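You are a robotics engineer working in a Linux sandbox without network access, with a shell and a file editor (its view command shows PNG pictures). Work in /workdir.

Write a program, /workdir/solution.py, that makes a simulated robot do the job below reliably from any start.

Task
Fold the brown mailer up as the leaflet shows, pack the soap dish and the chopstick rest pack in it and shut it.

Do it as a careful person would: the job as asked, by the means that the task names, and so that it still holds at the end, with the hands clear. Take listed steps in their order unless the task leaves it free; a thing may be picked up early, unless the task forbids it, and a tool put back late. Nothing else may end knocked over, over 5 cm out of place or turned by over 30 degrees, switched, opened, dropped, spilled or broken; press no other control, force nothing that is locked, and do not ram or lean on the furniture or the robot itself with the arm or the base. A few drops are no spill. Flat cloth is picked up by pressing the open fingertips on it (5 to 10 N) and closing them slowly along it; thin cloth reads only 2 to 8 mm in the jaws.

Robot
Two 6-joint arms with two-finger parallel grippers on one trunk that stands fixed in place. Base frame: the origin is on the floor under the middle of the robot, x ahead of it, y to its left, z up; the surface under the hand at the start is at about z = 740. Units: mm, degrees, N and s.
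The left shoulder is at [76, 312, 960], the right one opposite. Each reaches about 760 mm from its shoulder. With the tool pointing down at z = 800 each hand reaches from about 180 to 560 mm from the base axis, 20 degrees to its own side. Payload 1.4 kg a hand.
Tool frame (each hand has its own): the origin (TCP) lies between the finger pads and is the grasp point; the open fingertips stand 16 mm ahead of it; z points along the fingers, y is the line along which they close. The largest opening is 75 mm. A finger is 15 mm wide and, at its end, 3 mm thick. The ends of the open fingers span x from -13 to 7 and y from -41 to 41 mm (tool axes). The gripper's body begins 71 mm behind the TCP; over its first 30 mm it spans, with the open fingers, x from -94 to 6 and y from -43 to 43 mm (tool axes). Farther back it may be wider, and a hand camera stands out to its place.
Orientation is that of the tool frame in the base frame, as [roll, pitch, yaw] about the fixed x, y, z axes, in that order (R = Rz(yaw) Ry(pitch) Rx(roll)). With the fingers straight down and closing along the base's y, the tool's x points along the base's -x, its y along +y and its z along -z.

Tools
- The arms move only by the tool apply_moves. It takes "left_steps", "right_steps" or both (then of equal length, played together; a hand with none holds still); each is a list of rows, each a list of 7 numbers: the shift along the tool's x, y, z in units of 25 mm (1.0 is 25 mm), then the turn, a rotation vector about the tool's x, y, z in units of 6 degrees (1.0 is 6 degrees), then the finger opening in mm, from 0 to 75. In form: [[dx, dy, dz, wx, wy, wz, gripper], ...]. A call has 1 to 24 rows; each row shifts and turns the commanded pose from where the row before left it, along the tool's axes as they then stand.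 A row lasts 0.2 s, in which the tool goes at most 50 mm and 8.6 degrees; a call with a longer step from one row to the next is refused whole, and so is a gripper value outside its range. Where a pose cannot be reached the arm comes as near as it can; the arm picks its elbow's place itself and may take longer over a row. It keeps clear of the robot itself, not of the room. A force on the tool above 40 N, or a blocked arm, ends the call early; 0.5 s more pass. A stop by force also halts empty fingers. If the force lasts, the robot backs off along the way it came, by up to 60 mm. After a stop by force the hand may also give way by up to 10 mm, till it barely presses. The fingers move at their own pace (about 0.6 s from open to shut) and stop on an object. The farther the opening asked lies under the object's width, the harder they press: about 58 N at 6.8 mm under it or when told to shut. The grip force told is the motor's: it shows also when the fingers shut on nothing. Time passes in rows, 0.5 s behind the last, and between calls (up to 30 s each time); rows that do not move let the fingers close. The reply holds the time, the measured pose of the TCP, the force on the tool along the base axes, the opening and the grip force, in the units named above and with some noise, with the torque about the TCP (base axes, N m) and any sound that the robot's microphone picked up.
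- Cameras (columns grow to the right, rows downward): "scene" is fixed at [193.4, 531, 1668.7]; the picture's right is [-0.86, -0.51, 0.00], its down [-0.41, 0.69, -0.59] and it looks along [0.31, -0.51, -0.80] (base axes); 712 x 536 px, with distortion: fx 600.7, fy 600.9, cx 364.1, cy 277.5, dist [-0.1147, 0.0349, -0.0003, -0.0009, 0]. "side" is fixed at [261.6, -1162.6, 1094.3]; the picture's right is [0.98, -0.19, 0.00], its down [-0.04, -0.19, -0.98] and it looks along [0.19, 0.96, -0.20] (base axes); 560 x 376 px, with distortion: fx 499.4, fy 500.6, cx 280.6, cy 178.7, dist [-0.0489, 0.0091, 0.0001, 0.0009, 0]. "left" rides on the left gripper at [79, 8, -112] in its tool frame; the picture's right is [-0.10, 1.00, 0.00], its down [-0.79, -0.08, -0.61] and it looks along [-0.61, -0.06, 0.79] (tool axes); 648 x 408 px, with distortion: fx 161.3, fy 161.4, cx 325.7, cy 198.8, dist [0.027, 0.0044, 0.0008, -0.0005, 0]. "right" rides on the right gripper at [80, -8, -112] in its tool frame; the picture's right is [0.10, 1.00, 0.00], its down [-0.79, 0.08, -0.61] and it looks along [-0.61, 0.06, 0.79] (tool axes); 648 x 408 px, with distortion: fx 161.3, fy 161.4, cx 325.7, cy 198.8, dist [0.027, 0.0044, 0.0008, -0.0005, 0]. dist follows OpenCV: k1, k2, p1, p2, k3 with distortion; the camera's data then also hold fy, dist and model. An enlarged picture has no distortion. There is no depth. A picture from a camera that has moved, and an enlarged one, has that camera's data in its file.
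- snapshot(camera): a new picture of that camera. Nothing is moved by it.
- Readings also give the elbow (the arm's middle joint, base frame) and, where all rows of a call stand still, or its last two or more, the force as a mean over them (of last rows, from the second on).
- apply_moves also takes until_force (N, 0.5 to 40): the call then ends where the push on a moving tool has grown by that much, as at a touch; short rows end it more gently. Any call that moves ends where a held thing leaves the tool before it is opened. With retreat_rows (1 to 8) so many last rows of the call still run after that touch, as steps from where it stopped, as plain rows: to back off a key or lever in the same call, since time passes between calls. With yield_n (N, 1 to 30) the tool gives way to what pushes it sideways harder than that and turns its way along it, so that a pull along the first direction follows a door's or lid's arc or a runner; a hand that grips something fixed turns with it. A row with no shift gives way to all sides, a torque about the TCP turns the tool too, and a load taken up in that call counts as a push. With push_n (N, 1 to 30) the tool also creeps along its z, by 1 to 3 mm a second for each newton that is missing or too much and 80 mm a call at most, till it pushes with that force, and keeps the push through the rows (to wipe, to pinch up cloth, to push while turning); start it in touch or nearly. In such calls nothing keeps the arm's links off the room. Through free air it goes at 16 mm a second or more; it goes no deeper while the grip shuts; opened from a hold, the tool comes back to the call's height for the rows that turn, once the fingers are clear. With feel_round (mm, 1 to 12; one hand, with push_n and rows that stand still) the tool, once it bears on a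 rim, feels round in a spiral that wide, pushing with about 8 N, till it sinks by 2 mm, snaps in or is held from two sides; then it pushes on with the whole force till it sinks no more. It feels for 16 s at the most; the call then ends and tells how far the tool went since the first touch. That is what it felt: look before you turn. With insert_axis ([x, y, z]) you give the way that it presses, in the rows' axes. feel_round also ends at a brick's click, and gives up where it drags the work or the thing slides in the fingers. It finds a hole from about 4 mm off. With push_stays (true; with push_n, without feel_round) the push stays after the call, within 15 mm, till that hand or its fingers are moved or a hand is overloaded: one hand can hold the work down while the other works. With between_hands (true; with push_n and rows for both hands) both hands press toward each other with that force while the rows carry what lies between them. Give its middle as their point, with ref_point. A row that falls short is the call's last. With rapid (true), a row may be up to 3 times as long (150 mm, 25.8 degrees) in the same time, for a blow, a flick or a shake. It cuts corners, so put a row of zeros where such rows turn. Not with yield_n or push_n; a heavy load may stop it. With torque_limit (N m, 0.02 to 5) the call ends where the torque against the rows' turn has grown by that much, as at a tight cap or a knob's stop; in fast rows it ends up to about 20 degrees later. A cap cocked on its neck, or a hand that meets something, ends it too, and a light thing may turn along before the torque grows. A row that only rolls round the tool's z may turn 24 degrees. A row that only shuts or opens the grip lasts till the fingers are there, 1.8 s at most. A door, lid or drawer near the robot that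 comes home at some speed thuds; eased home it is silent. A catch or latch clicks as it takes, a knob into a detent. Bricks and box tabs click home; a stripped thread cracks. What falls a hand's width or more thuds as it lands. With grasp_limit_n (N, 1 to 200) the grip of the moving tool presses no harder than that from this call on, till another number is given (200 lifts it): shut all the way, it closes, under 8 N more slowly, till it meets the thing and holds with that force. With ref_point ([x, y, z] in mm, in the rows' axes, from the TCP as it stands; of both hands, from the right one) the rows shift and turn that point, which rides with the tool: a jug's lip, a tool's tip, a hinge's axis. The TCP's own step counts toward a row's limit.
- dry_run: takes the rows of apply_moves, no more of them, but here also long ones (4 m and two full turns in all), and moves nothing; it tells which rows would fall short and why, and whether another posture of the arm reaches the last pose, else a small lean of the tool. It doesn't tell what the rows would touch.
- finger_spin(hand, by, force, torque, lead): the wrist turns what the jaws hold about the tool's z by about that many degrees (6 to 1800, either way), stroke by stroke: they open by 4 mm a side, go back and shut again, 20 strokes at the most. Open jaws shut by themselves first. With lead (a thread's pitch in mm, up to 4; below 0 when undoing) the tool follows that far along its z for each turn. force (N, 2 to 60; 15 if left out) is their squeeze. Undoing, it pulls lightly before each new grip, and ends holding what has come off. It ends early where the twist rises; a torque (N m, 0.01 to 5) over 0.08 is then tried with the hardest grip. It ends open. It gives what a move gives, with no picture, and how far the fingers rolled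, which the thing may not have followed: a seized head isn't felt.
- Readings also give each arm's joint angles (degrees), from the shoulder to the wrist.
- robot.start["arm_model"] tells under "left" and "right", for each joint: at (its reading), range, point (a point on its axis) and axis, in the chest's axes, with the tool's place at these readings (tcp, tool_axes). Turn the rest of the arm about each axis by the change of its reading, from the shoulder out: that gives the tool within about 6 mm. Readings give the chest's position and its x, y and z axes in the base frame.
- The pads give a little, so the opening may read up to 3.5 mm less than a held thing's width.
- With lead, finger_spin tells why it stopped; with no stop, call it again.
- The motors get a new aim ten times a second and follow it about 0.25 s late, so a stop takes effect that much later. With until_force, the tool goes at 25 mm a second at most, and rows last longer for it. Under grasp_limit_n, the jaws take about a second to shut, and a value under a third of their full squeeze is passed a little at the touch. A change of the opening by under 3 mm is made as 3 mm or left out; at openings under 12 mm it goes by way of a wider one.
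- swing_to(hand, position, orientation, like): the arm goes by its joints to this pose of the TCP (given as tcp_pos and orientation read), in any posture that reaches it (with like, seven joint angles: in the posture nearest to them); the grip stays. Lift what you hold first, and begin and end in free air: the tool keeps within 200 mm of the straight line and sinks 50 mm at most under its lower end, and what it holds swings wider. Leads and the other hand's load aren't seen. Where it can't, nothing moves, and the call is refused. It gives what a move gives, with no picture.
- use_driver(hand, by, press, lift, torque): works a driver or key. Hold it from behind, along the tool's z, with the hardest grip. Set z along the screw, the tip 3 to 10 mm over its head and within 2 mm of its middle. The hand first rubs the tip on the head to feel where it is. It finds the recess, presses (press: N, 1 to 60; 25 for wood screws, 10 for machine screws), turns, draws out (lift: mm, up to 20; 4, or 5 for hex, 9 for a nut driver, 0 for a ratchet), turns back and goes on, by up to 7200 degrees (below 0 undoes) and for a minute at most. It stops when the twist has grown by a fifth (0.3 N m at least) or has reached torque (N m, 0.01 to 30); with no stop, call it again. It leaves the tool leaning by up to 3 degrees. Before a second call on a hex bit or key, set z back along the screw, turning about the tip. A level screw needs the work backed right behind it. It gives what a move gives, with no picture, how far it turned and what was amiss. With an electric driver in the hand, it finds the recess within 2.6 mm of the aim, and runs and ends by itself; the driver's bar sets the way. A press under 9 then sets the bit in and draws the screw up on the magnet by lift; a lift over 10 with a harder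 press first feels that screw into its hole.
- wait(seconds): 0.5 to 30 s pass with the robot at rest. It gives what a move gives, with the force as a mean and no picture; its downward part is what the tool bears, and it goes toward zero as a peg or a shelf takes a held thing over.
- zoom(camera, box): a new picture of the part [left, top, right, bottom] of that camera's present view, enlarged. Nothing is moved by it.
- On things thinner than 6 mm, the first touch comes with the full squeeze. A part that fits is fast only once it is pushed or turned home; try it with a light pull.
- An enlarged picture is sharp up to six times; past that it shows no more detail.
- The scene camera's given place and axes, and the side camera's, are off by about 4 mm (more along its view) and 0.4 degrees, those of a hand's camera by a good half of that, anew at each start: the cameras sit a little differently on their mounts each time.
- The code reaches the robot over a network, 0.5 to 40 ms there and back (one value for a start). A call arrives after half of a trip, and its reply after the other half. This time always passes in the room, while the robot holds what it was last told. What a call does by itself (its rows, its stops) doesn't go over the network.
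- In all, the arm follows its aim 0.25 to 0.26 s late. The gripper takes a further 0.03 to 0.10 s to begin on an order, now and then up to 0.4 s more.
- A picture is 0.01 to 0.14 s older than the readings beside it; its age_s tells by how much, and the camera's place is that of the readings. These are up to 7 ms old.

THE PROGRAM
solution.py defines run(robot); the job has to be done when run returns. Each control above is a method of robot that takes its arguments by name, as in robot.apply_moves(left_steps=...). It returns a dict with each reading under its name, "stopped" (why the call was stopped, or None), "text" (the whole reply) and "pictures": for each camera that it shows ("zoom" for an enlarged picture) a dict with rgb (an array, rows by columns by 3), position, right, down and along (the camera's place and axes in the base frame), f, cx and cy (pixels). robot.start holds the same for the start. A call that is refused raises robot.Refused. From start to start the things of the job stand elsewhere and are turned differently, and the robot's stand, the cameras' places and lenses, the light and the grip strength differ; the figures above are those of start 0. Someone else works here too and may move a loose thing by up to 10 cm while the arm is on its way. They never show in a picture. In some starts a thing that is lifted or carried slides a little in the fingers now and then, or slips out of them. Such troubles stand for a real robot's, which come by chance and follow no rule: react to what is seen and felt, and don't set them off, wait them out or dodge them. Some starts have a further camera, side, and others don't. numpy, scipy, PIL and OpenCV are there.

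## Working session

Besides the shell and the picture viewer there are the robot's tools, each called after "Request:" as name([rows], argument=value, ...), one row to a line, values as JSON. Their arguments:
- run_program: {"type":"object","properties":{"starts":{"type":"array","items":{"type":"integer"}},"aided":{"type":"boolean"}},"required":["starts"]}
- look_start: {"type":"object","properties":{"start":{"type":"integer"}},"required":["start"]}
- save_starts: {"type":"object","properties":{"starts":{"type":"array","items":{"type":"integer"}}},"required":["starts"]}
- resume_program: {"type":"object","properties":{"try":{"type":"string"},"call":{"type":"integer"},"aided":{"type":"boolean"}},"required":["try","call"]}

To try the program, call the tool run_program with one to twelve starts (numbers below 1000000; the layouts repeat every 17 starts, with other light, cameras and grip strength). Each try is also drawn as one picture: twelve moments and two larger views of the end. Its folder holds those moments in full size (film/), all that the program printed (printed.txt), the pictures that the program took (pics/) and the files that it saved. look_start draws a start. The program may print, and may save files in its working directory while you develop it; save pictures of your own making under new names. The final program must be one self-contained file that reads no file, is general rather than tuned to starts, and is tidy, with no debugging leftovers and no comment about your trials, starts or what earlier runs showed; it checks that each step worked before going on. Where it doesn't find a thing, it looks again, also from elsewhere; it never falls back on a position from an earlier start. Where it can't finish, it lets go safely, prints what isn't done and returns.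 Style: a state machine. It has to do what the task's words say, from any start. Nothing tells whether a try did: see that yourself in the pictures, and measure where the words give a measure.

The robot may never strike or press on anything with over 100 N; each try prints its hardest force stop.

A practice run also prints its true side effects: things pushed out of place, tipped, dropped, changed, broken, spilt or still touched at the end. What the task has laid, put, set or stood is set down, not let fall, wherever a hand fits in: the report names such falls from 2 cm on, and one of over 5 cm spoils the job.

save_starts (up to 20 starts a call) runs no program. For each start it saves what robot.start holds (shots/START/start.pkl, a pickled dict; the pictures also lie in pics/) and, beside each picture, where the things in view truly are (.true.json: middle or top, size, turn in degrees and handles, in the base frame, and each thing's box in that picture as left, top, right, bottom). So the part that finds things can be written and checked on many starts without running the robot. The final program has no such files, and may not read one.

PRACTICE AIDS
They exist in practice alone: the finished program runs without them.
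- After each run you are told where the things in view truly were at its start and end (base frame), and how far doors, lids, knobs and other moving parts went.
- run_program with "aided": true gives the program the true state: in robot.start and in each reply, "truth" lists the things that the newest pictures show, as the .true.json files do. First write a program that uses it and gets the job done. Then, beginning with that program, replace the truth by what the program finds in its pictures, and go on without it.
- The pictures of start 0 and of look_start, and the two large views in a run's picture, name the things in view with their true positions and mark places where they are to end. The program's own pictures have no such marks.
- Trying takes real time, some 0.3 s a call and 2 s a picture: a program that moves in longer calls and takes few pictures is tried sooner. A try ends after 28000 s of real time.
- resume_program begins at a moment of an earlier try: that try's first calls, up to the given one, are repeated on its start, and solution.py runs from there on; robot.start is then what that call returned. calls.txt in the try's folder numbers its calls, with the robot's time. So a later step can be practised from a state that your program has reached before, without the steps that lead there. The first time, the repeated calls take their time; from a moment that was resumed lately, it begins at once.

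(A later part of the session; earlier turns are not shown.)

```bash
cd /workdir && cat src/job.py
```

```text
# How the lid may stand once it has been drawn down: shut, ajar, sprung open, or stopped by its wings.
LID_STATES = [dict(lid=88, tuck=91), dict(lid=70, tuck=100), dict(lid=40, tuck=58), dict(lid=12, tuck=54)]


class Job(Worker):
    """The states of the job. Each does a step, checks it and names the state that follows."""

    def __init__(self, robot):
        super().__init__(robot)
        self.lid_arm = self.front_arm = None
        self.locked = 0     # how many side walls are home
        self.packed = {}    # the items that were seen well placed in the mailer, with their places in it

    def survey(self):
        """Find the blank and the table's margins, and calibrate the arms and cameras on the blank."""
        self.park(*self.arms)
        views = [self.rig.view(camera) for camera in ("scene", *HANDS)]
        blank = find_blank(views)
        for view in views:
            learn_card(view, blank)
        blank = fit_mailer(views, blank, FLAT, {}, (24, 18, 14, 10, 7, 5, 4, 3, 3))
        middle, sightings = apply(blank.pose @ CENTRE, np.zeros(3)), []
        for dx, dy, z, lean, roll, sway in ((0, 170, 110, 0, 0, 0), (-60, 110, 50, 25, -45, 10), (0, 140, 60, 15, 60, 0),
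                                            (30, 150, 40, 20, 10, 40), (-40, 130, 60, 10, 100, 0), (0, 260, 100, 10, 20, 0)):
            centre = vec(np.clip(middle[0], 350, 440) + dx, np.clip(middle[1], -50, 50), TABLE + z)
            self.rig.move({arm: [Aim(frame(attitude(arm.side * 25, lean, arm.side * roll, arm.side * sway),
                                           centre - arm.side * dy * Y), 0)] for arm in self.arms}, FULL)
            sightings += [(self.rig.view(arm.hand), arm.q) for arm in self.arms]
        sightings += [(self.rig.view(name, np.vstack(blank.hulls())), None) for name in self.rig.fixed]
        good = []
        for view, q in sightings:
            learn_card(view, blank)
            if fit_mailer([view], blank, [1e-3] * 6, {}, (24, 24, 18, 14, 10, 10, 7, 5, 4, 3, 3)).quality > 0.65:
                good.append((view, q))
        names = [view.name for view, _ in good]
        if min(names.count(hand) for hand in HANDS) < 4 or "scene" not in names:
            raise Trouble("the blank is not to be seen well")
        self.mailer = Mailer(self.rig.calibrate(good, blank.pose))
        self.edge, self.far = find_margins(self.rig.view("scene"), self.mailer)
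        return "clear_table"

    def clear_table(self):
        """Put the items aside, out of the blank's way."""
        def ways(arm, item):
            spot = (max(self.edge + 80, 380), math.copysign(465, item[1, 3]), TABLE)
            across = rot(Z, arm.bearing(item[:3, 3])[0]) @ Y
            for yaw, way, lean in itertools.product(range(0, 360, 30), (0, 180), range(-15, 41, 5)):
                R = rot(across, -lean) @ attitude(yaw_of(item) + way)
                take = frame(R, item[:3, 3] + Z * (4 + 30 * abs(R[2, 1])))
                put = frame(rot(Z, yaw), spot) @ inv(item) @ take
                if abs(wrap(yaw - yaw_of(item))) < 120:
                    yield abs(lean) + 120 * abs(R[2, 1]) + abs(sin(yaw)), [take, shifted(take, 25 * Z), shifted(put, 25 * Z), put]

        for name in ITEMS:
            place = self.locate(name)[:3, 3]
            if abs(place[1]) < 430 or place[0] > 480:
                self.transfer(name, ways)
                return "clear_table"
        return "place_blank"

    def place_blank(self):
        """Drag the blank until it lies crosswise, with its lid to one side."""
        side = 1 if abs(self.mailer.yaw) > 90 else -1
        self.lid_arm, self.front_arm = (self.right, self.left)[::side]
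        sweep = 285 if abs(sin(self.mailer.yaw)) > sin(40) else 268
        goal = frame(rot(Z, 90 + 90 * side), (np.clip(self.far - sweep, 650 - sweep, 400), 40 * side, TABLE))
        miss = inv(goal) @ self.mailer.pose
        if np.linalg.norm(miss[:2, 3]) < 18 and abs(yaw_of(miss)) < 6:
            return "lift_edges"
        self.slide(goal)
        return "place_blank"

    def lift_edges(self):
        """Bend the tuck flap and the front wall up far enough for a finger to get under them."""
        if self.mailer.angles["tuck"] < 22:
            self.park(self.front_arm)
            self.lever(self.lid_arm, "tuck", 54.2, [0], 50)
        elif self.mailer.angles["front"] < 11:
            self.park(self.lid_arm)
            self.lever(self.front_arm, "front", 60, vec(-30, 30) * np.sign(self.mailer.pose[0, 0]), 45)
        else:
            return "raise_walls"
        return "lift_edges"

    def raise_walls(self):
        """Press the front wall flat, hold the blank down by it and press the back wall flat too, so that both stay upright."""
        def lift(crease, lean, way):
            def aim(angle, radius, moment):
                R = crease.hand(np.interp(angle, (90, 145), (-58, -35)), lean, way)
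                return Aim(frame(R, crease.at(angle, radius, 3 * (angle > 60))), 0, moment / radius * crease.ray(angle + 90), pace=15)

            tuck = self.mailer.angles["tuck"]
            under = 176 + max(54 * cos(tuck) - (54 * sin(tuck) - 8.5) / 1.28, 10)
            first = aim(1.3, under + 25, 0)
            return [Aim(shifted(first.pose, 30 * Z), 0), first, aim(1.3, under, 0), aim(8, under - 8, 100),
                    *(aim(a, min(under - 14, 196), 250) for a in range(16, 61, 11)),
                    *(aim(a, r, 280) for a, r in ((66, 170), (70, 130), (75, 90), (82, 60))),
                    *(aim(a, 46, np.interp(a, (90, 135, 160), (250, 380, 1000))) for a in range(90, 171, 8))]

        def plan():
            return {back: self.pin(back, "back", 48, -along, -40, 22),
                    front: self.scoop(front, "front", along, self.mailer.point("front", along, -117.5), 138, 420)}

        def lean_on(arm, angle, force, tilt):
            crease = creases[arm]
            return Aim(frame(rot(crease.axis, tilt) @ axes[arm], crease.at(angle, 46, 4) + 2.5 * crease.out), 0,
                       -force * (Z + 0.18 * crease.out), pace=8)

        front, back, along = self.front_arm, self.lid_arm, -33 * np.sign(self.mailer.pose[0, 0])
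        paths = self.approach(plan)
        creases = {front: Crease(self.mailer, "front", along), back: Crease(self.mailer, "back", -along)}
        lifting = self.easiest(back, lift, creases[back])
        axes = {front: paths[front][-6].pose[:3, :3], back: lifting[-1].pose[:3, :3]}
        self.rig.move({back: paths[back], front: paths[front][:2]})
        self.rig.settle(front)
        self.rig.move({front: [*paths[front][2:-5], lean_on(front, 140, 11, -20), *[lean_on(front, 156, 17, -20)] * 3]})
        self.rig.move({front: [Aim(front.tip, force=-16 * Z)]})
        self.rig.move({back: paths[back][1::-1]})
        self.rig.move({back: back.route(lifting[0].pose, 0, 60) + lifting[1:2]})
        self.rig.settle(back)
        self.rig.move({back: lifting[2:]})
        self.rig.robot.wait(seconds=10)
        self.rig.move({back: [lean_on(back, 160, 19, -20)]})
        self.rig.move({front: [lean_on(front, 160, 14, 10)] * 10})
        self.rig.move({front: [lean_on(front, 160, 14, -20)]})
        for arm in (back, front):
            away = frame(rot(creases[arm].axis, -20) @ axes[arm], creases[arm].at(30, 110))
            self.rig.move({arm: [*(lean_on(arm, a, (a - 90) / 8, -20) for a in (150, 130, 110, 90)), Aim(away, pace=15)]})
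        ears = [name for name in CREASES if "ear" in name]
        self.look(dict(front=90, back=90, lid=-23, **dict.fromkeys(ears, -25)),
                  front=10, back=10, lid=6, tuck=8, **dict.fromkeys(ears, 12))
        return "place_box"

    def place_box(self):
        """Bring the mailer within easy reach, with its front to the robot, so that each hand has one side of it."""
        self.carry(frame(rot(Z, -90), (416 if self.sides else 408, 0, TABLE)))
        return "lift_sides" if self.sides else "pack" if len(self.packed) < len(ITEMS) else "fold_wings"

    @property
    def sides(self):
        """The sides that are still to be folded, in their order; for each its tag, the hand on that side and the other hand."""
        return [("R", self.right, self.left), ("L", self.left, self.right)][self.locked:]

    def side_edge(self, tag):
        return self.mailer.point("inner" + tag, 223.3 if tag == "R" else -223.3, 0)

    def pin_beside(self, holder, tag, force=11):
        return self.pin(holder, "outer" + tag, 128, -4, 22, force, (20,))

    def lift_sides(self):
        """Lever the edges of the side walls off the table."""
        for tag, arm, other in self.sides:
            if self.side_edge(tag)[2] < TABLE + 9 and self.mailer.angles["outer" + tag] < 25:
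                self.park(other)
                self.lever(arm, "inner" + tag, 65, [-2], 42, (26,))
                return "lift_sides"
        return "fold_ears"

    def fold_ears(self):
        """Push each ear in until it nearly touches its wall, so that it stays square."""
        def sweep(side, _, way):
            def aim(angle, load):
                R = side.hand(np.interp(angle, (70, 150), (-46, -60)),
                              np.interp(angle, (30, 110), (-4, 8) if wall == "front" else (12, 30)), way)
                point = ear.at(max(angle, 0), 41, np.interp(angle, (0, 60), (14, 5))) + 53 * (ear.ray(min(angle, 0)) - ear.out)
                return Aim(frame(R, point), 0, 2 * load * ear.ray(angle + 90), pace=12)

            ear, rest = Crease(self.mailer, name, 76 if wall == "back" else -76), self.mailer.angles[name]
            first, last = Aim(shifted(aim(rest, 0).pose, -18 * ear.ray(max(rest, 0) + 90))), aim(65, 0)
            return [Aim(shifted(first.pose, 45 * side.out + 25 * Z), 0), first, *(aim(a, 1) for a in np.linspace(rest + 10, 165, 12)),
                    *[aim(165, 1)] * 20, aim(130, 0.5), aim(95, 0), last, Aim(shifted(last.pose, 60 * side.out + 25 * Z))]

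        for (tag, pusher, holder), wall in itertools.product(self.sides[::-1], ("back", "front")):
            name = f"{wall}_ear{tag}"
            if self.mailer.angles[name] < 80 and self.mailer.angles["outer" + tag] < 25:
                self.hold_and_push(holder, pusher, lambda: (
                    self.pin_beside(holder, tag), self.easiest(pusher, sweep, Crease(self.mailer, "outer" + tag), (0,))))
                self.look({name: 93, wall: 83}, **{name: 20, wall: 5})
                return "fold_ears"
        return "square_walls"

    def square_walls(self):
        """Push the front and back walls upright again, so that their ears lie low enough for the side walls."""
        def push(side, lean, way):
            crease = Crease(self.mailer, wall, 83 if tag == "R" else -83)
            first, last = (frame(side.hand(-63, lean, way), crease.at(a, 33, 7)) for a in (self.mailer.angles[wall] - 28, 94))
            clear = Aim(shifted(first, 65 * side.out + 20 * Z), 0)
            return [clear, Aim(first), *[Aim(last, force=-4 * crease.out, pace=8)] * 6, Aim(first), clear]

        tag, pusher, holder = self.sides[0]
        for wall in ("front", "back") * 2:
            if self.mailer.angles[wall] < 86.5 and self.mailer.angles["outer" + tag] < 25:
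                self.hold_and_push(holder, pusher, lambda: (
                    self.pin_beside(holder, tag, 20), self.easiest(pusher, push, Crease(self.mailer, "outer" + tag), (12, 5))))
                self.look({wall: 89}, **{wall: 4})
        return "raise_side"

    def look_at_side(self, *outcomes):
        """Look at the side wall; each outcome tells the angles that its foot and its knee may have."""
        tag = self.sides[0][0]
        self.look(*({"outer" + tag: outer, "inner" + tag: knee / 2} for outer, knee in outcomes), front=4, back=4,
                  **{"outer" + tag: 7, "inner" + tag: 7, "front_ear" + tag: 5, "back_ear" + tag: 5})

    def raise_side(self):
        """Fold the side wall up against the ears, and bend its knee."""
        tag, pusher, holder = self.sides[0]
        outer, knee = self.mailer.angles["outer" + tag], self.mailer.knee(tag)
        if outer < 25:
            self.hold_and_push(holder, pusher, lambda: (
                self.pin_beside(holder, tag), self.scoop(pusher, "outer" + tag, -4, self.side_edge(tag), 100, 400, (15,))))
            self.look_at_side((42, knee), (outer, knee))
        elif knee < 45 and outer < 75:
            self.hold_and_push(holder, pusher, lambda: (self.pin_beside(holder, tag), self.roll(pusher, tag, False)))
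            self.look_at_side((48, 62), (outer, knee))
        else:
            return "roll_side"
        return "raise_side"

    def roll(self, arm, tag, home):
        """A path on which one finger bends a side wall's knee; to roll it home, the jaws then go down over the wall."""
        def path(crease, lean, way):
            def aim(outer, knee, radius, force, behind=0.0):
                angle = outer + knee
                point = (crease.at(outer, 60) + 6.7 * crease.ray(outer + min(0.65 * knee, 90)) + radius * crease.ray(angle)
                         - (behind + np.interp(angle, (150, 190), (4.5, 1.5))) * crease.ray(angle + 90))
                R = crease.hand(np.interp(angle, (100, 190), (-25, 0) if home else (-55, -25)), lean, way)
                return Aim(pad_at(R, point, 38 * home, crease.out), 38 * home, -force * Z - min(force, 1) * crease.out, pace=7)

            outer, knee = self.mailer.angles["outer" + tag], min(self.mailer.knee(tag), 110)
            radius = 14 if home else 20
            first = aim(outer, knee, radius, 0, 18)
            aims = [Aim(shifted(first.pose, 30 * crease.out), first.grip), first,
                    *(aim(a, knee, radius, 1) for a in np.linspace(outer, 90, 6))]
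            if home:
                return [*aims, *[aim(90, 110, 14, 11)] * 8, aim(90, 140, 18, 8), aim(90, 148, 30, 5),
                        *[aim(90, 152, 59, 2)] * 3]
            return [*aims, *(aim(92, k, 20, k / 20) for k in np.linspace(knee, 115, 24)), aim(90, 85, 20, 2),
                    aim(65, 70, 20, 0), aim(40, 55, 20, 0, 20)]

        return self.easiest(arm, path, Crease(self.mailer, "outer" + tag, -4), (22,))

    def roll_side(self):
        """Roll the inner wall over the ears, squeeze its foot to the slots, and stroke it down in a light grip until the tabs click."""
        def squeeze():
            wide = pusher.aim
            low = shifted(wide.pose, (wide.grip - 12) / 2 * Crease(self.mailer, "outer" + tag).out)
            high = shifted(low, 12 * Z)
            if pusher.tip[2, 3] < TABLE + 25:
                self.rig.move({pusher: [Aim(low, 0)] * 6})
                for _ in range(6):
                    if "click" in self.rig.heard:
                        break
                    self.rig.move({pusher: [*[Aim(low, 13)] * 2, *[Aim(high, 13)] * 2, *[Aim(high, 0)] * 5,
                                            *[Aim(low, force=-14 * Z)] * 4, Aim(low)]}, 6)
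            self.rig.move({pusher: [*[Aim(low, 26)] * 4, Aim(shifted(low, -85 * low[:3, 2]), pace=15)]}, FULL)

        tag, pusher, holder = self.sides[0]
        self.hold_and_push(holder, pusher, lambda: (self.pin_beside(holder, tag), self.roll(pusher, tag, True)), squeeze)
        return "seat_side" if self.side_stands() else "raise_side"

    def side_stands(self):
        """Look whether the rolled side wall stays up; once its tabs have clicked, its creases count as fast."""
        tag = self.sides[0][0]
        if "click" in self.rig.heard:
            self.fast.update({name + tag: 90.0 for name in ("outer", "top", "inner", "front_ear", "back_ear")})
        self.look_at_side((90, 180), (50, 102))
        return self.mailer.angles["outer" + tag] > 75

    def press_side(self, arm, tag, force, tilt):
        """A path on which closed fingers press on top of a double side wall."""
        def path(crease, lean, way):
            top = frame(crease.hand(tilt, lean, way), crease.at(90, 64, -5.5))
            return [Aim(shifted(top, -25 * top[:3, 2]), 0), Aim(shifted(top, 6 * Z)), *[Aim(top, force=-force * Z, pace=4)] * 6]

        return self.easiest(arm, path, Crease(self.mailer, "outer" + tag, -4), (10,))

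    def seat_side(self):
        """Press the double wall down until its tabs are home."""
        tag, arm, other = self.sides[0]
        self.park(other)
        aims = self.approach(lambda: {arm: self.press_side(arm, tag, 25, 0)})[arm]
        top = self.rig.land(arm, aims[-1].pose, self.mailer.pose[:3, 0])
        self.rig.move({arm: [*[Aim(top, force=aims[-1].force)] * 12, Aim(top), aims[0]]})
        if not self.side_stands() or "outer" + tag not in self.fast:
            return "raise_side"
        self.locked, self.rig.heard = self.locked + 1, ""
        return "place_box"

    def pack(self):
        """Set the items down side by side in the mailer, clear of where the wings and the tuck flap go."""
        def ways(_, item):
            slot = self.mailer.pose @ frame(rot(Z, 90), (middle, 0, CARD))
            hold = frame(attitude(0, 24), (-4, 0, 5))
            for way in (0, 180):
                take, put = item @ frame(rot(Z, way)) @ hold, slot @ hold
                near = blend(take, put, max(0.0, 1 - 150 / np.linalg.norm((put - take)[:3, 3])))
                back = shifted(put, (65 - ITEMS[name][0][0] / 2) * slot[:3, 0])
                low = [] if np.allclose(near, take) else [shifted(take, 25 * Z), shifted(near, 25 * Z)]
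                yield abs(yaw_of(take @ inv(put))) / 10, [take, *low, shifted(near, 85 * Z), shifted(put, 85 * Z), back]

        places = {name: inv(self.mailer.pose) @ self.locate(name) for name in ITEMS if name not in self.packed}
        for name in list(places):
            u, v, _ = apply(places[name], BLOCK * ITEMS[name][0]).T
            if np.abs(u).max() < 80 and abs(u.mean()) > 20 and -49 < v.min() and v.max() < 66:
                self.packed[name] = places.pop(name)
        if not places:
            return "place_box"
        name = min(places, key=lambda name: np.linalg.norm(places[name][:2, 3]))
        own, (other,) = places.pop(name), (*places.values(), *self.packed.values())
        beside, inside = other[0, 3], panel_at(other[:2, 3]) == 0
        middle = -math.copysign(np.clip(66 - abs(beside), 33, 44), beside) if inside else math.copysign(33, own[0, 3])
        arm = self.transfer(name, ways)
        self.hover(arm, apply(self.mailer.pose, (88 * arm.side, -15, 120)))
        self.look()
        return "pack"

    def at_tuck(self, arm, lid, tuck, press=0.0, bend=0.0, close=0.0):
        """An aim that holds the tuck flap at these angles, pressing along the lid and with these moments on flap and lid."""
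        fold, tilt = Crease(self.mailer.copy(lid=lid), "tuck", 15 * arm.side), np.clip(lid + tuck, 20, 79 - lid / 6)
        R = Crease(self.mailer, "back").hand(tilt, 24, -arm.side)
        force = (close - bend) / LID * fold.up - press * fold.out
        return Aim(frame(R, fold.at(tuck, 37)), 0, force, bend * fold.axis - np.cross(37 * fold.ray(tuck), force), 8)

    def pinch_tuck(self, arm, press):
        """A path on which the jaws take the tuck flap from above; its first two aims, reversed, let go again."""
        lid, tuck = self.mailer.angles["lid"], self.mailer.angles["tuck"]
        hold, bent = self.at_tuck(arm, lid, tuck).pose, max(tuck, 16 - lid)
        return [Aim(shifted(hold, 36 * Crease(self.mailer, "tuck").ray(tuck)), 36), Aim(hold, 36, pace=10),
                *[self.at_tuck(arm, lid, bent)] * 5, self.at_tuck(arm, lid, bent, press, min(8 * (bent - tuck), 190))]

    def fold_wings(self):
        """Push each wing in until it nearly touches the lid, so that it stays square."""
        def sweep():
            def aim(angle, load):
                R = side.hand(-56, np.interp(angle, (30, 130), (8, 28)), -pusher.side)
                return Aim(frame(R, wing.at(angle, 38, np.interp(angle, (0, 60), (12, 5)))), 0, 3.5 * load * wing.ray(angle + 90), pace=12)

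            side, wing, rest = Crease(self.mailer, "outer" + tag), Crease(self.mailer, name, 176), self.mailer.angles[name]
            first, last = aim(rest - 20, 0), aim(60, 0)
            return [Aim(shifted(first.pose, 40 * side.out), 0), first, *(aim(a, 1) for a in np.linspace(rest + 10, 167, 12)),
                    *[aim(167, 1)] * 12, aim(130, 0.5), aim(95, 0), last, Aim(shifted(last.pose, 50 * side.out + 25 * Z))]

        enough = 89 if self.mailer.angles["tuck"] < 42 else 97
        for tag, pusher, holder in (("R", self.right, self.left), ("L", self.left, self.right)) * 2:
            name = "wing" + tag
            if self.mailer.angles[name] < enough:
                self.park(*self.arms)
                self.hold_and_push(holder, pusher, lambda: (self.pinch_tuck(holder, 7), sweep()))
                self.look({name: 92}, **{name: 15}, lid=5, tuck=5)
        return "fold_tuck" if min(self.mailer.angles["wing" + tag] for tag in "RL") > 84 else "fold_wings"

    def fold_tuck(self):
        """Bend the tuck flap over, and lead the lid past the upright."""
        def plan():
            lid, tuck = self.mailer.angles["lid"], self.mailer.angles["tuck"]
            leading = [self.at_tuck(arm, a, 82 - a, 2, 3.7 * (30 - a), min(8 * (a + 22), 190)) for a in range(-15, 31, 15)]
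            free = self.at_tuck(arm, 5, 52)
            return {arm: [*self.pinch_tuck(arm, 4),
                          *(self.at_tuck(arm, *angles, 4, 190) for angles in np.linspace((lid, max(tuck + 15, 25 - lid)), (-24, 106), 10)),
                          *[self.at_tuck(arm, -24, 106, 4, 190)] * 5, *leading, free, *[Aim(free.pose, 36)] * 3,
                          Aim(shifted(free.pose, -45 * free.pose[:3, 2]), pace=15)]}

        if self.mailer.angles["tuck"] > 42 and self.mailer.angles["lid"] > -5:
            return "shut_lid"
        arm = self.right
        self.park(self.left)
        self.rig.move(self.approach(plan))
        self.look(dict(lid=5, tuck=50), lid=10, tuck=10)
        return "fold_tuck"

    def astride_fold(self, lid, tuck, rest, gap=0.0, slack=0.0):
        """An aim with one fingertip on the tuck flap and one on the lid; gap and slack take them off these faces."""
        back, hinge, fold = Crease(self.mailer, "back"), Crease(self.mailer, "lid"), Crease(self.mailer.copy(lid=lid), "tuck")
        radius = np.interp(lid, (5, 46, 72, 80), (45, 36, 35, 26))
        near, far = fold.at(tuck, radius, 3 + gap), hinge.at(lid, LID - 35, 3)
        on_tuck = np.clip(4 * (tuck - rest["tuck"]), 0, 195) / radius * (gap == 0)
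        lacking = min(7 * (lid - rest["lid"]), 180) - on_tuck * (radius + LID * cos(tuck))
        closing = fold.ray(tuck) / (LID * sin(tuck)) if slack else hinge.ray(lid + 90) / (LID - 35)
        R = back.hand(max(atan2((far - near)[2], (far - near) @ back.out), 20 - 0.3 * lid), 18, -1)
        width = min(np.linalg.norm(far - near) + slack, 75)
        return Aim(pad_at(R, near, width, back.out), width, on_tuck * fold.ray(tuck + 90) + lacking * closing, pace=6)

    def shut_lid(self):
        """Draw the lid down by its tuck flap, squeeze the flap in between the jaws, and lead it down behind the front wall."""
        def plan():
            rest.update(self.mailer.angles)
            lid, tuck = rest["lid"], rest["tuck"]
            drawn = [*np.linspace((lid, tuck), (lid + 20, tuck + 22), 4), *np.linspace((lid + 24, tuck + 22), (68, tuck + 25), 4)]
            return {holder: self.press_side(holder, "L", 22, -32),
                    pusher: [*(self.astride_fold(lid, tuck, rest, gap, 14) for gap in (26, 8)),
                             *(self.astride_fold(a, t, rest, 0, 14) for a, t in drawn)]}

        holder, pusher, rest = self.left, self.right, {}
        if self.mailer.angles["lid"] > 66:
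            return "press_lid"
        paths = self.approach(plan, 150)
        self.rig.move({arm: path[:2] for arm, path in paths.items()})
        self.rig.settle(*self.arms)
        self.rig.move({arm: path[2:] for arm, path in paths.items()})
        rest["lid"], tuck, lack = 32, rest["tuck"] + 30, 0
        for _ in range(3):
            angles = np.linspace(tuck, np.clip(tuck + lack, 122, 150), 8)
            self.rig.move({pusher: [self.astride_fold(46, angle, rest, 0, 14) for angle in angles]})
            moved = self.look(dict(lid=52, tuck=110), dict(lid=60, tuck=85), *LID_STATES[2:], lid=6, tuck=7)
            tuck, lack = angles[-1], 114 - self.mailer.angles["tuck"]
            if moved > 20 or not 7 < lack < 25:
                break
        if lack <= 7:
            down = [self.astride_fold(a, t, rest) for a, t in (*np.linspace((46, tuck), (72, (tuck + 106) / 2), 6), (75, 98))]
            home = [self.astride_fold(a, t, rest, 1) for a, t in ((78, 82), (81, 45), (84, 10), (90, -8))]
            self.rig.move({pusher: [down[0], *down, *home, *[Aim(home[-1].pose, force=-7 * Z)] * 3]})
        free = shifted(pusher.aim.pose, 5 * Z)
        self.rig.move({pusher: [Aim(free), *[Aim(free, 75)] * 2, Aim(shifted(free, 125 * Z - 45 * self.mailer.pose[:3, 1]), pace=15)]})
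        self.rig.move({holder: paths[holder][1::-1]})
        self.look(*LID_STATES, lid=6, tuck=5)
        return "fold_wings" if self.mailer.angles["lid"] < 20 else "fold_tuck"

    def press_lid(self):
        """Press the lid home if it still stands proud."""
        def press(crease, lean, way):
            hinge = Crease(self.mailer, "lid")
            above, home = (frame(crease.hand(0, lean, way), hinge.at(a, 90, 3)) for a in (self.mailer.angles["lid"] - 20, 91))
            return [Aim(above, 0), *[Aim(home, force=-8 * Z, pace=6)] * 8, Aim(above)]

        self.park(*self.arms)
        self.look(*LID_STATES, lid=6, tuck=5)
        if self.mailer.angles["lid"] > 88:
            return None
        if self.mailer.angles["lid"] > 66:
            self.rig.move(self.approach(lambda: {self.right: self.easiest(self.right, press, Crease(self.mailer, "outerR"), (15,))}))
        return "fold_tuck"

    def recover(self):
        """Let go, find the mailer anew, and take the job up where it stands."""
        self.let_go()
        if self.mailer is None:
            return "survey"
        full = len(self.packed) == len(ITEMS)
        for _ in self.lookouts():
            with contextlib.suppress(Trouble):
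                self.look({}, *LID_STATES * full)
                self.look(**dict.fromkeys(FOLDS, 15))
                break
        else:
            raise Trouble("the mailer is not to be seen")
        if self.mailer.angles["back"] < 45:
            return "clear_table"
        return "fold_tuck" if full and self.mailer.angles["lid"] > 12 else "place_box"


def run(robot):
    job, state, visits = Job(robot), "survey", collections.Counter()
    while state and visits[state] < (8 if state == "recover" else 20):
        visits[state] += 1
        try:
            state = getattr(job, state)()
        except (Trouble, ValueError, robot.Refused) as trouble:
            print(f"{state}: {trouble}")
            state = "recover"
    if state is None:
        print("The mailer is folded, packed and shut.")
        return
    with contextlib.suppress(Trouble, robot.Refused):
        job.let_go()
    steps = ("folding the mailer", "packing the items", "shutting the lid")
    print("Not done: " + ", ".join(steps[job.locked // 2 + len(job.packed) // 2:]))
```

```bash
cd /workdir && cat src/work.py
```

```text
FULL = 200.0                      # the grip limit that means none
CENTRE = frame(None, (0, 60, 0))  # the middle of the flat blank
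DEPTH = ndimage.distance_transform_edt(RASTER > 0) / 2


class Crease:
    """A place on a crease, with the directions in which its panel lies flat (out) and rises (up)."""

    def __init__(self, mailer, name, along=0.0):
        parent, point, axis, _ = PANELS[name]
        T = mailer.frames()[NAMES.index(parent)]
        self.point = apply(T, vec(*point, CARD / 2 + 0.5) + along * np.abs(axis))
        self.axis, self.up = T[:3, :3] @ axis, T[:3, 2]
        self.out = np.cross(self.up, self.axis)

    def ray(self, angle):
        return cos(angle) * self.out + sin(angle) * self.up

    def at(self, angle, radius, behind=0.0):
        """A point of the panel at this fold, or behind its outer face."""
        return self.point + radius * self.ray(angle) - behind * self.ray(angle + 90)

    def hand(self, tilt, lean, way):
        """Tool axes with the jaws across the crease, tilted toward the parent panel and leaning along the crease."""
        ahead = way * self.axis
        level = np.column_stack([ahead, np.cross(self.up, ahead), self.up])
        return rot(self.axis, tilt) @ level @ attitude(0, lean)


class Worker:
    """The skills that the job is made of."""

    def __init__(self, robot):
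        self.rig = Rig(robot)
        self.left, self.right = self.arms = [self.rig.arms[hand] for hand in HANDS]
        self.mailer = None
        self.edge = self.far = None
        self.fast = {}         # the creases that are locked, with their angles
        self.carrier = None    # the arm that holds an item
        self.slips = 0         # how often in a row an edge has not come up; each time another squeeze is tried

    def look(self, *outcomes, **unsure):
        """Bring the mailer's model and the hands' places up to date; tells how far its corners have moved.

        Each outcome names the angles that some creases may have now; the one that fits the pictures best is kept.
        """
        before, free = self.mailer, [arm for arm in self.arms if not arm.aim.force.any()]
        for arm in free:
            arm.correct()
        for attempt in range(3):
            guesses = [before.copy(**{**angles, **self.fast}) for angles in outcomes or [{}]]
            if attempt:
                guesses = [relocate(self.rig.view("scene"), guess) for guess in guesses]
            if attempt == 2:
                unsure = {**dict.fromkeys(FOLDS, 20), **unsure}
            corners = np.vstack([hull for guess in guesses for hull in guess.hulls()])
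            views = [self.rig.view(name, corners) for name in self.rig.fixed] + [self.rig.view(hand) for hand in HANDS]
            trials = [(guess, unsure) for guess in guesses] + [(before.copy(**self.fast), {})] * bool(unsure)
            found = max((track(copy.deepcopy(views), *trial, self.fast) for trial in trials), key=lambda fit: fit.support)
            found = mend(views, found, self.fast)
            if found.quality > 0.5:
                self.mailer = found
                for arm in free:
                    arm.correct(found.offsets[arm.hand][:3])
                self.left.obstacles = self.right.obstacles = facing_points(found.frames(), GRID_PANEL, GRID, views[0].pivot)[0]
                return np.linalg.norm(found.hulls()[0] - before.hulls()[0], axis=1).max()
        raise Trouble("the mailer is not to be seen as expected")

    def park(self, *arms):
        places = {arm: frame(attitude(arm.side * 35, 15), (300, -arm.side * 400, TABLE + 190)) for arm in arms}
        away = {arm: arm.route(place, None, 110) for arm, place in places.items()
                if np.linalg.norm(place - arm.aim.pose) > 8}
        if away:
            self.rig.move(away)

    def approach(self, plan, height=90):
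        """Bring the hands to the start of a plan, and plan anew while the mailer is found moved."""
        for _ in range(4):
            paths = plan()
            self.rig.move({arm: arm.route(path[0].pose, path[0].grip, height) for arm, path in paths.items()}, FULL)
            if self.look() < 10:
                return plan()
        raise Trouble("the mailer does not stay in place")

    def easiest(self, arm, path, crease, leans=(0, 10, 20)):
        """The path at a crease with the first lean that leaves the joints enough room, or else the most."""
        return max((path(crease, lean, way) for lean in leans for way in (1, -1)),
                   key=lambda aims: min(arm.leeway(aims), 12))

    def let_go(self):
        """Set down what is carried, open the jaws and take both hands away from the work."""
        paths = {}
        for arm in self.arms:
            pose = arm.aim.pose
            if arm is self.carrier and arm.width > 30:
                pose = frame(pose[:3, :3], (*pose[:2, 3], TABLE + 8))
                self.rig.move({arm: [Aim(pose, 0, pace=8)]})
            back = max((shifted(pose, -d * pose[:3, 2]) for d in (60, 40, 20, 0)), key=lambda T: min(arm.room([T]), 1))
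            paths[arm] = [*[Aim(pose, min(arm.width + 20, 75) * (arm.width > 1))] * 3, Aim(back, pace=15)]
        self.carrier = None
        self.rig.move(paths, FULL)
        self.rig.settle(*self.arms)
        self.park(*self.arms)

    def hover(self, arm, point):
        """Bring a hand's camera as nearly over a point as the arm allows, with the fingertips at the point's height."""
        poses = [frame(R, point - share * (R @ (80, 0, -128)) * (1, 1, 0))
                 for share in (1, 0.6, 0.2, -0.4) for turn in (20, 40, 0, -20) for lean in (0, 10, 20)
                 for R in [attitude(arm.bearing(point)[0] + turn * arm.side, lean)]]
        self.park(*(other for other in self.arms if other is not arm))
        best = max(poses, key=lambda pose: min(arm.room([pose]), clearance(pose, 0, arm.obstacles) / 2, 8))
        self.rig.move({arm: arm.route(best, 0, point[2] - TABLE)})

    def lookouts(self):
        """Yields where the hands stand, and then at each of the further places to look from."""
        yield
        self.park(*self.arms)
        yield
        for spot in (None, (250, 200), (330, 450)):
            for arm in self.arms[::-1]:
                self.hover(arm, vec(spot[0], -arm.side * spot[1], TABLE + 190) if spot else self.mailer.pose[:3, 3] + 130 * Z)
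                yield

    def locate(self, name):
        """The pose of an item."""
        for _ in self.lookouts():
            pose = find_item([self.rig.view(camera) for camera in ("scene", *HANDS)], name, self.mailer, self.edge, self.far)
            if pose is not None:
                return pose
        raise Trouble(f"the {name} is not to be seen")

    def nudge(self, arm, top):
        """Drag an item that lies awkwardly toward the middle of the arm's reach, under a fingertip on its top."""
        way = unit((vec(400, -400 * arm.side, 0) - top) * (1, 1, 0))
        start = max((frame(attitude(arm.bearing(top)[0], lean), top) for lean in (0, 10, 20, 30, 40, 50, -10, -20, -30)),
                    key=lambda pose: min(arm.room([pose, shifted(pose, 100 * way)]), 8))
        end, force = shifted(start, 100 * way), 2.5 * way - 5 * Z
        self.rig.move({arm: arm.route(shifted(start, 25 * Z), 0, 90)}, FULL)
        self.rig.settle(arm)
        self.rig.move({arm: [Aim(start, force=-5 * Z, pace=8), Aim(end, force=force, pace=12), Aim(end), Aim(shifted(end, 70 * Z))]})

    def transfer(self, name, ways):
        """Carry an item. ways(arm, item) lists the choices, each as a cost and the fingertips' poses from taking to putting."""
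        def plan(item):
            options = []
            for arm in self.arms:
                for cost, poses in ways(arm, item):
                    room = arm.room([*poses, shifted(poses[0], 50 * Z)])
                    options.append((20 * min(room, 8) + 0.05 * (room - arm.bearing(item[:3, 3])[1]) - cost, arm, poses))
            return max(options, key=lambda option: option[0])[1:]

        before = np.inf
        for _ in range(6):
            item = self.locate(name)
            arm, poses = plan(item)
            self.park(*(other for other in self.arms if other is not arm))
            if arm.room(poses[:2]) < 4 or abs(poses[0][2, 1]) > sin(8):
                self.nudge(arm, item[:3, 3] + (ITEMS[name][0][2] - 3) * Z)
            elif np.linalg.norm(item[:3, 3] - before) < 20:
                break
            else:
                self.rig.move({arm: arm.route(shifted(poses[0], 50 * Z), 75, 90)}, FULL)
                before = item[:3, 3]
            self.look()
        else:
            raise Trouble(f"the {name} cannot be reached")
        take, *between, above, put = poses
        self.rig.move({arm: arm.route(shifted(take, 22 * Z), 75, poses[1][2, 3] - TABLE)})
        self.rig.settle(arm)
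        self.rig.move({arm: [Aim(take, 75, pace=8)]})
        self.rig.move({arm: [Aim(take, 0)] * 6}, 10)
        self.carrier = arm
        self.rig.move({arm: [Aim(shifted(take, 15 * Z), pace=8), *(Aim(pose, pace=20) for pose in (*between, above))]})
        self.rig.settle(arm)
        if abs(arm.width - ITEMS[name][0][1]) > 8:
            raise Trouble(f"the {name} is not in the hand")
        self.rig.move({arm: [Aim(frame(put[:3, :3], (*above[:2, 3], put[2, 3] + 25)), pace=12),
                             *[Aim(shifted(put, 10 * Z), pace=6)] * 2, Aim(put, force=-1.5 * Z, pace=4)]})
        self.carrier = None
        self.rig.move({arm: [*[Aim(put, arm.width + 10)] * 3, Aim(above, pace=15)]})
        return arm

    def slide(self, goal):
        """One stroke that drags the flat blank toward a pose, under a fingertip of each hand."""
        def stroke(arm, poses, turn):
            def path(lean):
                first, *rest = (frame(attitude(heading, lean), point) for point in points)
                return [Aim(shifted(first, 40 * Z), 0), Aim(first, pace=10), Aim(first, force=-5 * Z),
                        *(Aim(pose, force=3.5 * unit(step) - 5 * Z) for pose, step in zip(rest, np.diff(points, axis=0))),
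                        Aim(rest[-1]), Aim(shifted(rest[-1], 60 * Z))]

            toward = poses[0][:3, :3].T @ rot(Z, -turn / 2) @ (-arm.side * Y)
            spots = [radius * toward + Z * (CARD + 1) for radius in range(160, 40, -5)]
            spots = [p for p in spots if DEPTH[tuple(((apply(CENTRE, p)[:2] - RASTER_ORIGIN) * 2).astype(int)[::-1])] > 14]
            points = max(([apply(T, spot) for T in poses] for spot in spots), key=lambda line: min(225, *(p[0] for p in line)))
            heading, distance = max(map(arm.bearing, points), key=lambda bearing: bearing[1])
            return max(map(path, (np.clip((distance - 440) / 4, 10, 35), 20, 10, 0, -10, -20)),
                       key=lambda aims: min(arm.room([aim.pose for aim in aims]), 10))

        def plan():
            start = self.mailer.pose @ CENTRE
            shift = 1.3 * ((goal @ CENTRE)[:3, 3] - start[:3, 3]) * (1, 1, 0)
            shift *= min(1.0, 130 / np.linalg.norm(shift))
            outline = apply(inv(start), np.vstack(self.mailer.hulls()))
            for share in (1, 0.6, 0.3, 0):
                turn = share * np.clip(1.25 * wrap(yaw_of(goal) - self.mailer.yaw), -55, 55)
                poses = [frame(rot(Z, s * turn) @ start[:3, :3], start[:3, 3] + s * shift) for s in np.linspace(0, 1, 13)]
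                reach = [apply(T, outline)[:, 0].max() for T in poses]
                if max(reach) <= max(self.far - 15, reach[0]):
                    break
            strokes = ({arm: stroke(arm, poses[:count], turn) for arm in self.arms} for count in (13, 10, 7, 4))
            return max(strokes, key=lambda paths: min(3, *(arm.room([aim.pose for aim in paths[arm]]) for arm in paths)))

        self.rig.move(self.approach(plan, 60))
        self.mailer.pose = find_blank([self.rig.view(camera) for camera in ("scene", *HANDS)]).pose
        self.look()

    def lever(self, arm, name, length, spots, tilt, leans=(0, 10, 20)):
        """Raise a panel a step: one finger pins its parent while the other lifts its edge as the hand tilts."""
        double = name.startswith("inner")
        rest = min(self.mailer.angles[name] * (1 + double), 48.0)
        pin, bite = 69 + 2 * double - length * cos(rest), length * sin(rest)
        press, squeeze, tilt = (22, 13, 42 if double else 28) if bite < 5 else (20, 11, tilt)
        moment = 190 if name in ("front", "tuck") else 110
        tilts = np.linspace(0, tilt, math.ceil(tilt / 5) + 1)[1:]
        lifts = np.minimum(1.0, (bite + pin * sin(tilts)) / length)
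        widths = pin * cos(tilts) + length * np.sqrt(1 - lifts ** 2)
        shut = lifts[-1] > 0.7
        last = pin * cos(tilt) + 3 if shut else widths[-1]

        def path(crease, lean, way):
            foot = crease.point - pin * crease.out + (2 + 5 * sin(lean)) * Z

            def aim(tilt, width, grip, force, moment=0.0, share=1.0):
                T = pad_at(crease.hand(tilt, lean, way), foot + 3 * Z * sin(max(tilt, 0)), width, crease.out)
                push = -force * Z - min(moment / 6, 8) * crease.out
                return Aim(T, grip, push, share * np.cross(foot - T[:3, 3], push) + moment * crease.axis, 4)

            down = aim(-2.2, 75, 75, 0)
            leave = frame(crease.hand(0, lean, way), crease.point + 10 * crease.out + 40 * Z)
            return [Aim(shifted(down.pose, Z * (bite + 25)), 75), Aim(shifted(down.pose, 5 * Z), pace=10),
                    down, aim(-2.2, 75, 75, press, 0, 0.7), *[aim(-2.2, 69 + 2 * double, 59, press, 0, 0.7)] * 4,
                    *(aim(t, w, max(w - 12 - min(2 * t, pin), pin * cos(t) + 3), press, moment * min(t / 14, 1 + t / 100))
                      for t, w in zip(tilts, widths)),
                    *(aim(tilt, w, max(w - 12 - pin, last), press, 1.5 * moment) for w in np.linspace(widths[-1], last, 8 * shut)),
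                    *[aim(tilt, last, last - (12 + pin) * (not shut), press, 1.3 * moment)] * 2,
                    *(aim(tilt, w, w, 0.7 * press) for w in np.linspace(last, 75, 5)[1:]),
                    aim(tilt, 75, 75, 0), Aim(leave), Aim(shifted(leave, 45 * Z))]

        def plan():
            creases = [Crease(self.mailer, "top" + name[-1] if double else name, along) for along in spots]
            return {arm: max((self.easiest(arm, path, crease, leans) for crease in creases), key=lambda aims: min(arm.leeway(aims), 8))}

        aims = self.approach(plan)[arm]
        self.rig.move({arm: aims[:2]})
        self.rig.settle(arm)
        reached = tilt + (90 if shut else math.degrees(math.asin(lifts[-1])))
        self.rig.move({arm: aims[2:]}, squeeze + (0, 3, -2)[self.slips % 3])
        self.look({name: 0.55 * (reached / (1 + double) - 11)}, **{name: (8 + 0.15 * reached) / (1 + double)})
        self.slips = 0 if self.mailer.angles[name] * (1 + double) > rest + 3 else self.slips + 1

    def pin(self, arm, name, behind, along, tilt, force, leans=(0, 10, 20)):
        """A path on which closed fingers press the floor down, this far behind one of its creases."""
        def path(crease, lean, way):
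            height = 1 + 3 * sin(abs(tilt)) + 5 * sin(lean)
            spot = frame(crease.hand(tilt, lean, way), crease.point - behind * crease.out + height * Z)
            return [Aim(shifted(spot, 30 * Z), 0), Aim(spot, pace=10), Aim(spot, force=-force * Z)]

        return self.easiest(arm, path, Crease(self.mailer, name, along), leans)

    def scoop(self, arm, name, along, edge, angle, moment, leans=(0, 10, 20)):
        """A path on which one finger slips under a raised edge and folds the crease up to this angle."""
        def path(crease, lean, way):
            def aim(a, inset, load, height=0.0):
                R = crease.hand(np.interp(a, (80, 145), (-58, -35)), lean, way)
                point = crease.at(a, length - inset, np.interp(a, (0, 15, 120), (0, 1.5, 2))) + height * Z
                force = load * moment * np.interp(a, (0, 20, 145), (0, 0.5, 1)) / (length - inset) * crease.ray(a + 90)
                return Aim(pad_at(R, point, 22, Z), 22, force, pace=10)

            reach, gap = (edge - crease.point) @ crease.out, edge[2] - TABLE
            length, rest = math.hypot(reach, gap), atan2(gap, reach)
            low = np.clip(gap / 2 - 2, 2, 4) + 5 * sin(lean)
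            first, last = aim(0, -12, 0, low), aim(0.45 * angle - 10, -15, 0)
            return [Aim(shifted(first.pose, 30 * Z), 22), first, aim(0, length - reach + min(gap - 3, 12), 0, low),
                    *(aim(a, 14, 1) for a in np.linspace(rest + 700 / length, angle, 16)), *[aim(angle, 14, 1)] * 2,
                    *(aim(s * angle, 14, 2 * s - 1) for s in (0.85, 0.7, 0.5)), last, Aim(shifted(last.pose, 30 * (Z + crease.out)))]

        return self.easiest(arm, path, Crease(self.mailer, name, along), leans)

    def hold_and_push(self, holder, pusher, plan, finish=None):
        """Play a plan in which one hand holds the mailer down while the other follows its path."""
        paths = self.approach(lambda: dict(zip((holder, pusher), plan())))
        self.rig.move({holder: paths[holder], pusher: paths[pusher][:2]})
        self.rig.settle(pusher)
        self.rig.move({pusher: paths[pusher][2:]})
        if finish:
            finish()
        self.rig.move({holder: [paths[holder][1]] * 3 + paths[holder][:1]})

    def carry(self, goal):
        """Move the mailer over the table to a pose, held by its front wall."""
        def plan():
            crease, options = Crease(self.mailer, "front"), []
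            angle = min(self.mailer.angles["front"] + 8, 90)
            before = [arm for arm in self.arms if apply(inv(self.mailer.pose) @ arm.kin.chest, arm.kin.base)[1] < -150]
            for arm, along, lean, way, share in itertools.product(before or self.arms, (30, -30), (0, 15), (1, -1), (1, 0.7, 0.4)):
                hold = frame(crease.hand(angle - 90, lean, way), crease.at(angle - 4, 38) + along * crease.axis)
                poses = [blend(self.mailer.pose, goal, s) @ inv(self.mailer.pose) @ hold for s in np.linspace(0, share, 7)]
                poses = [shifted(hold, -50 * hold[:3, 2]), *poses, shifted(poses[-1], -50 * poses[-1][:3, 2])]
                room = arm.room(poses)
                options.append((10 * min(room, 8) + 30 * share + 0.1 * (room - lean), arm, poses))
            _, arm, poses = max(options, key=lambda option: option[0])
            self.park(*(other for other in self.arms if other is not arm))
            return {arm: [Aim(poses[0], 30), Aim(poses[1], pace=12), *[Aim(poses[1], 0)] * 4,
                          *(Aim(T, pace=15) for T in poses[2:-1]), *[Aim(poses[-2], 30)] * 3, Aim(poses[-1])]}

        for _ in range(4):
            miss = inv(goal) @ self.mailer.pose
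            if np.linalg.norm(miss[:2, 3]) < 13 and abs(yaw_of(miss)) < 5:
                return
            paths = self.approach(plan, 110)
            (aims,) = paths.values()
            self.rig.move(paths)
            self.mailer.pose = aims[-2].pose @ inv(aims[1].pose) @ self.mailer.pose
            self.look(front=5)
        raise Trouble("the mailer could not be brought to its place")
```

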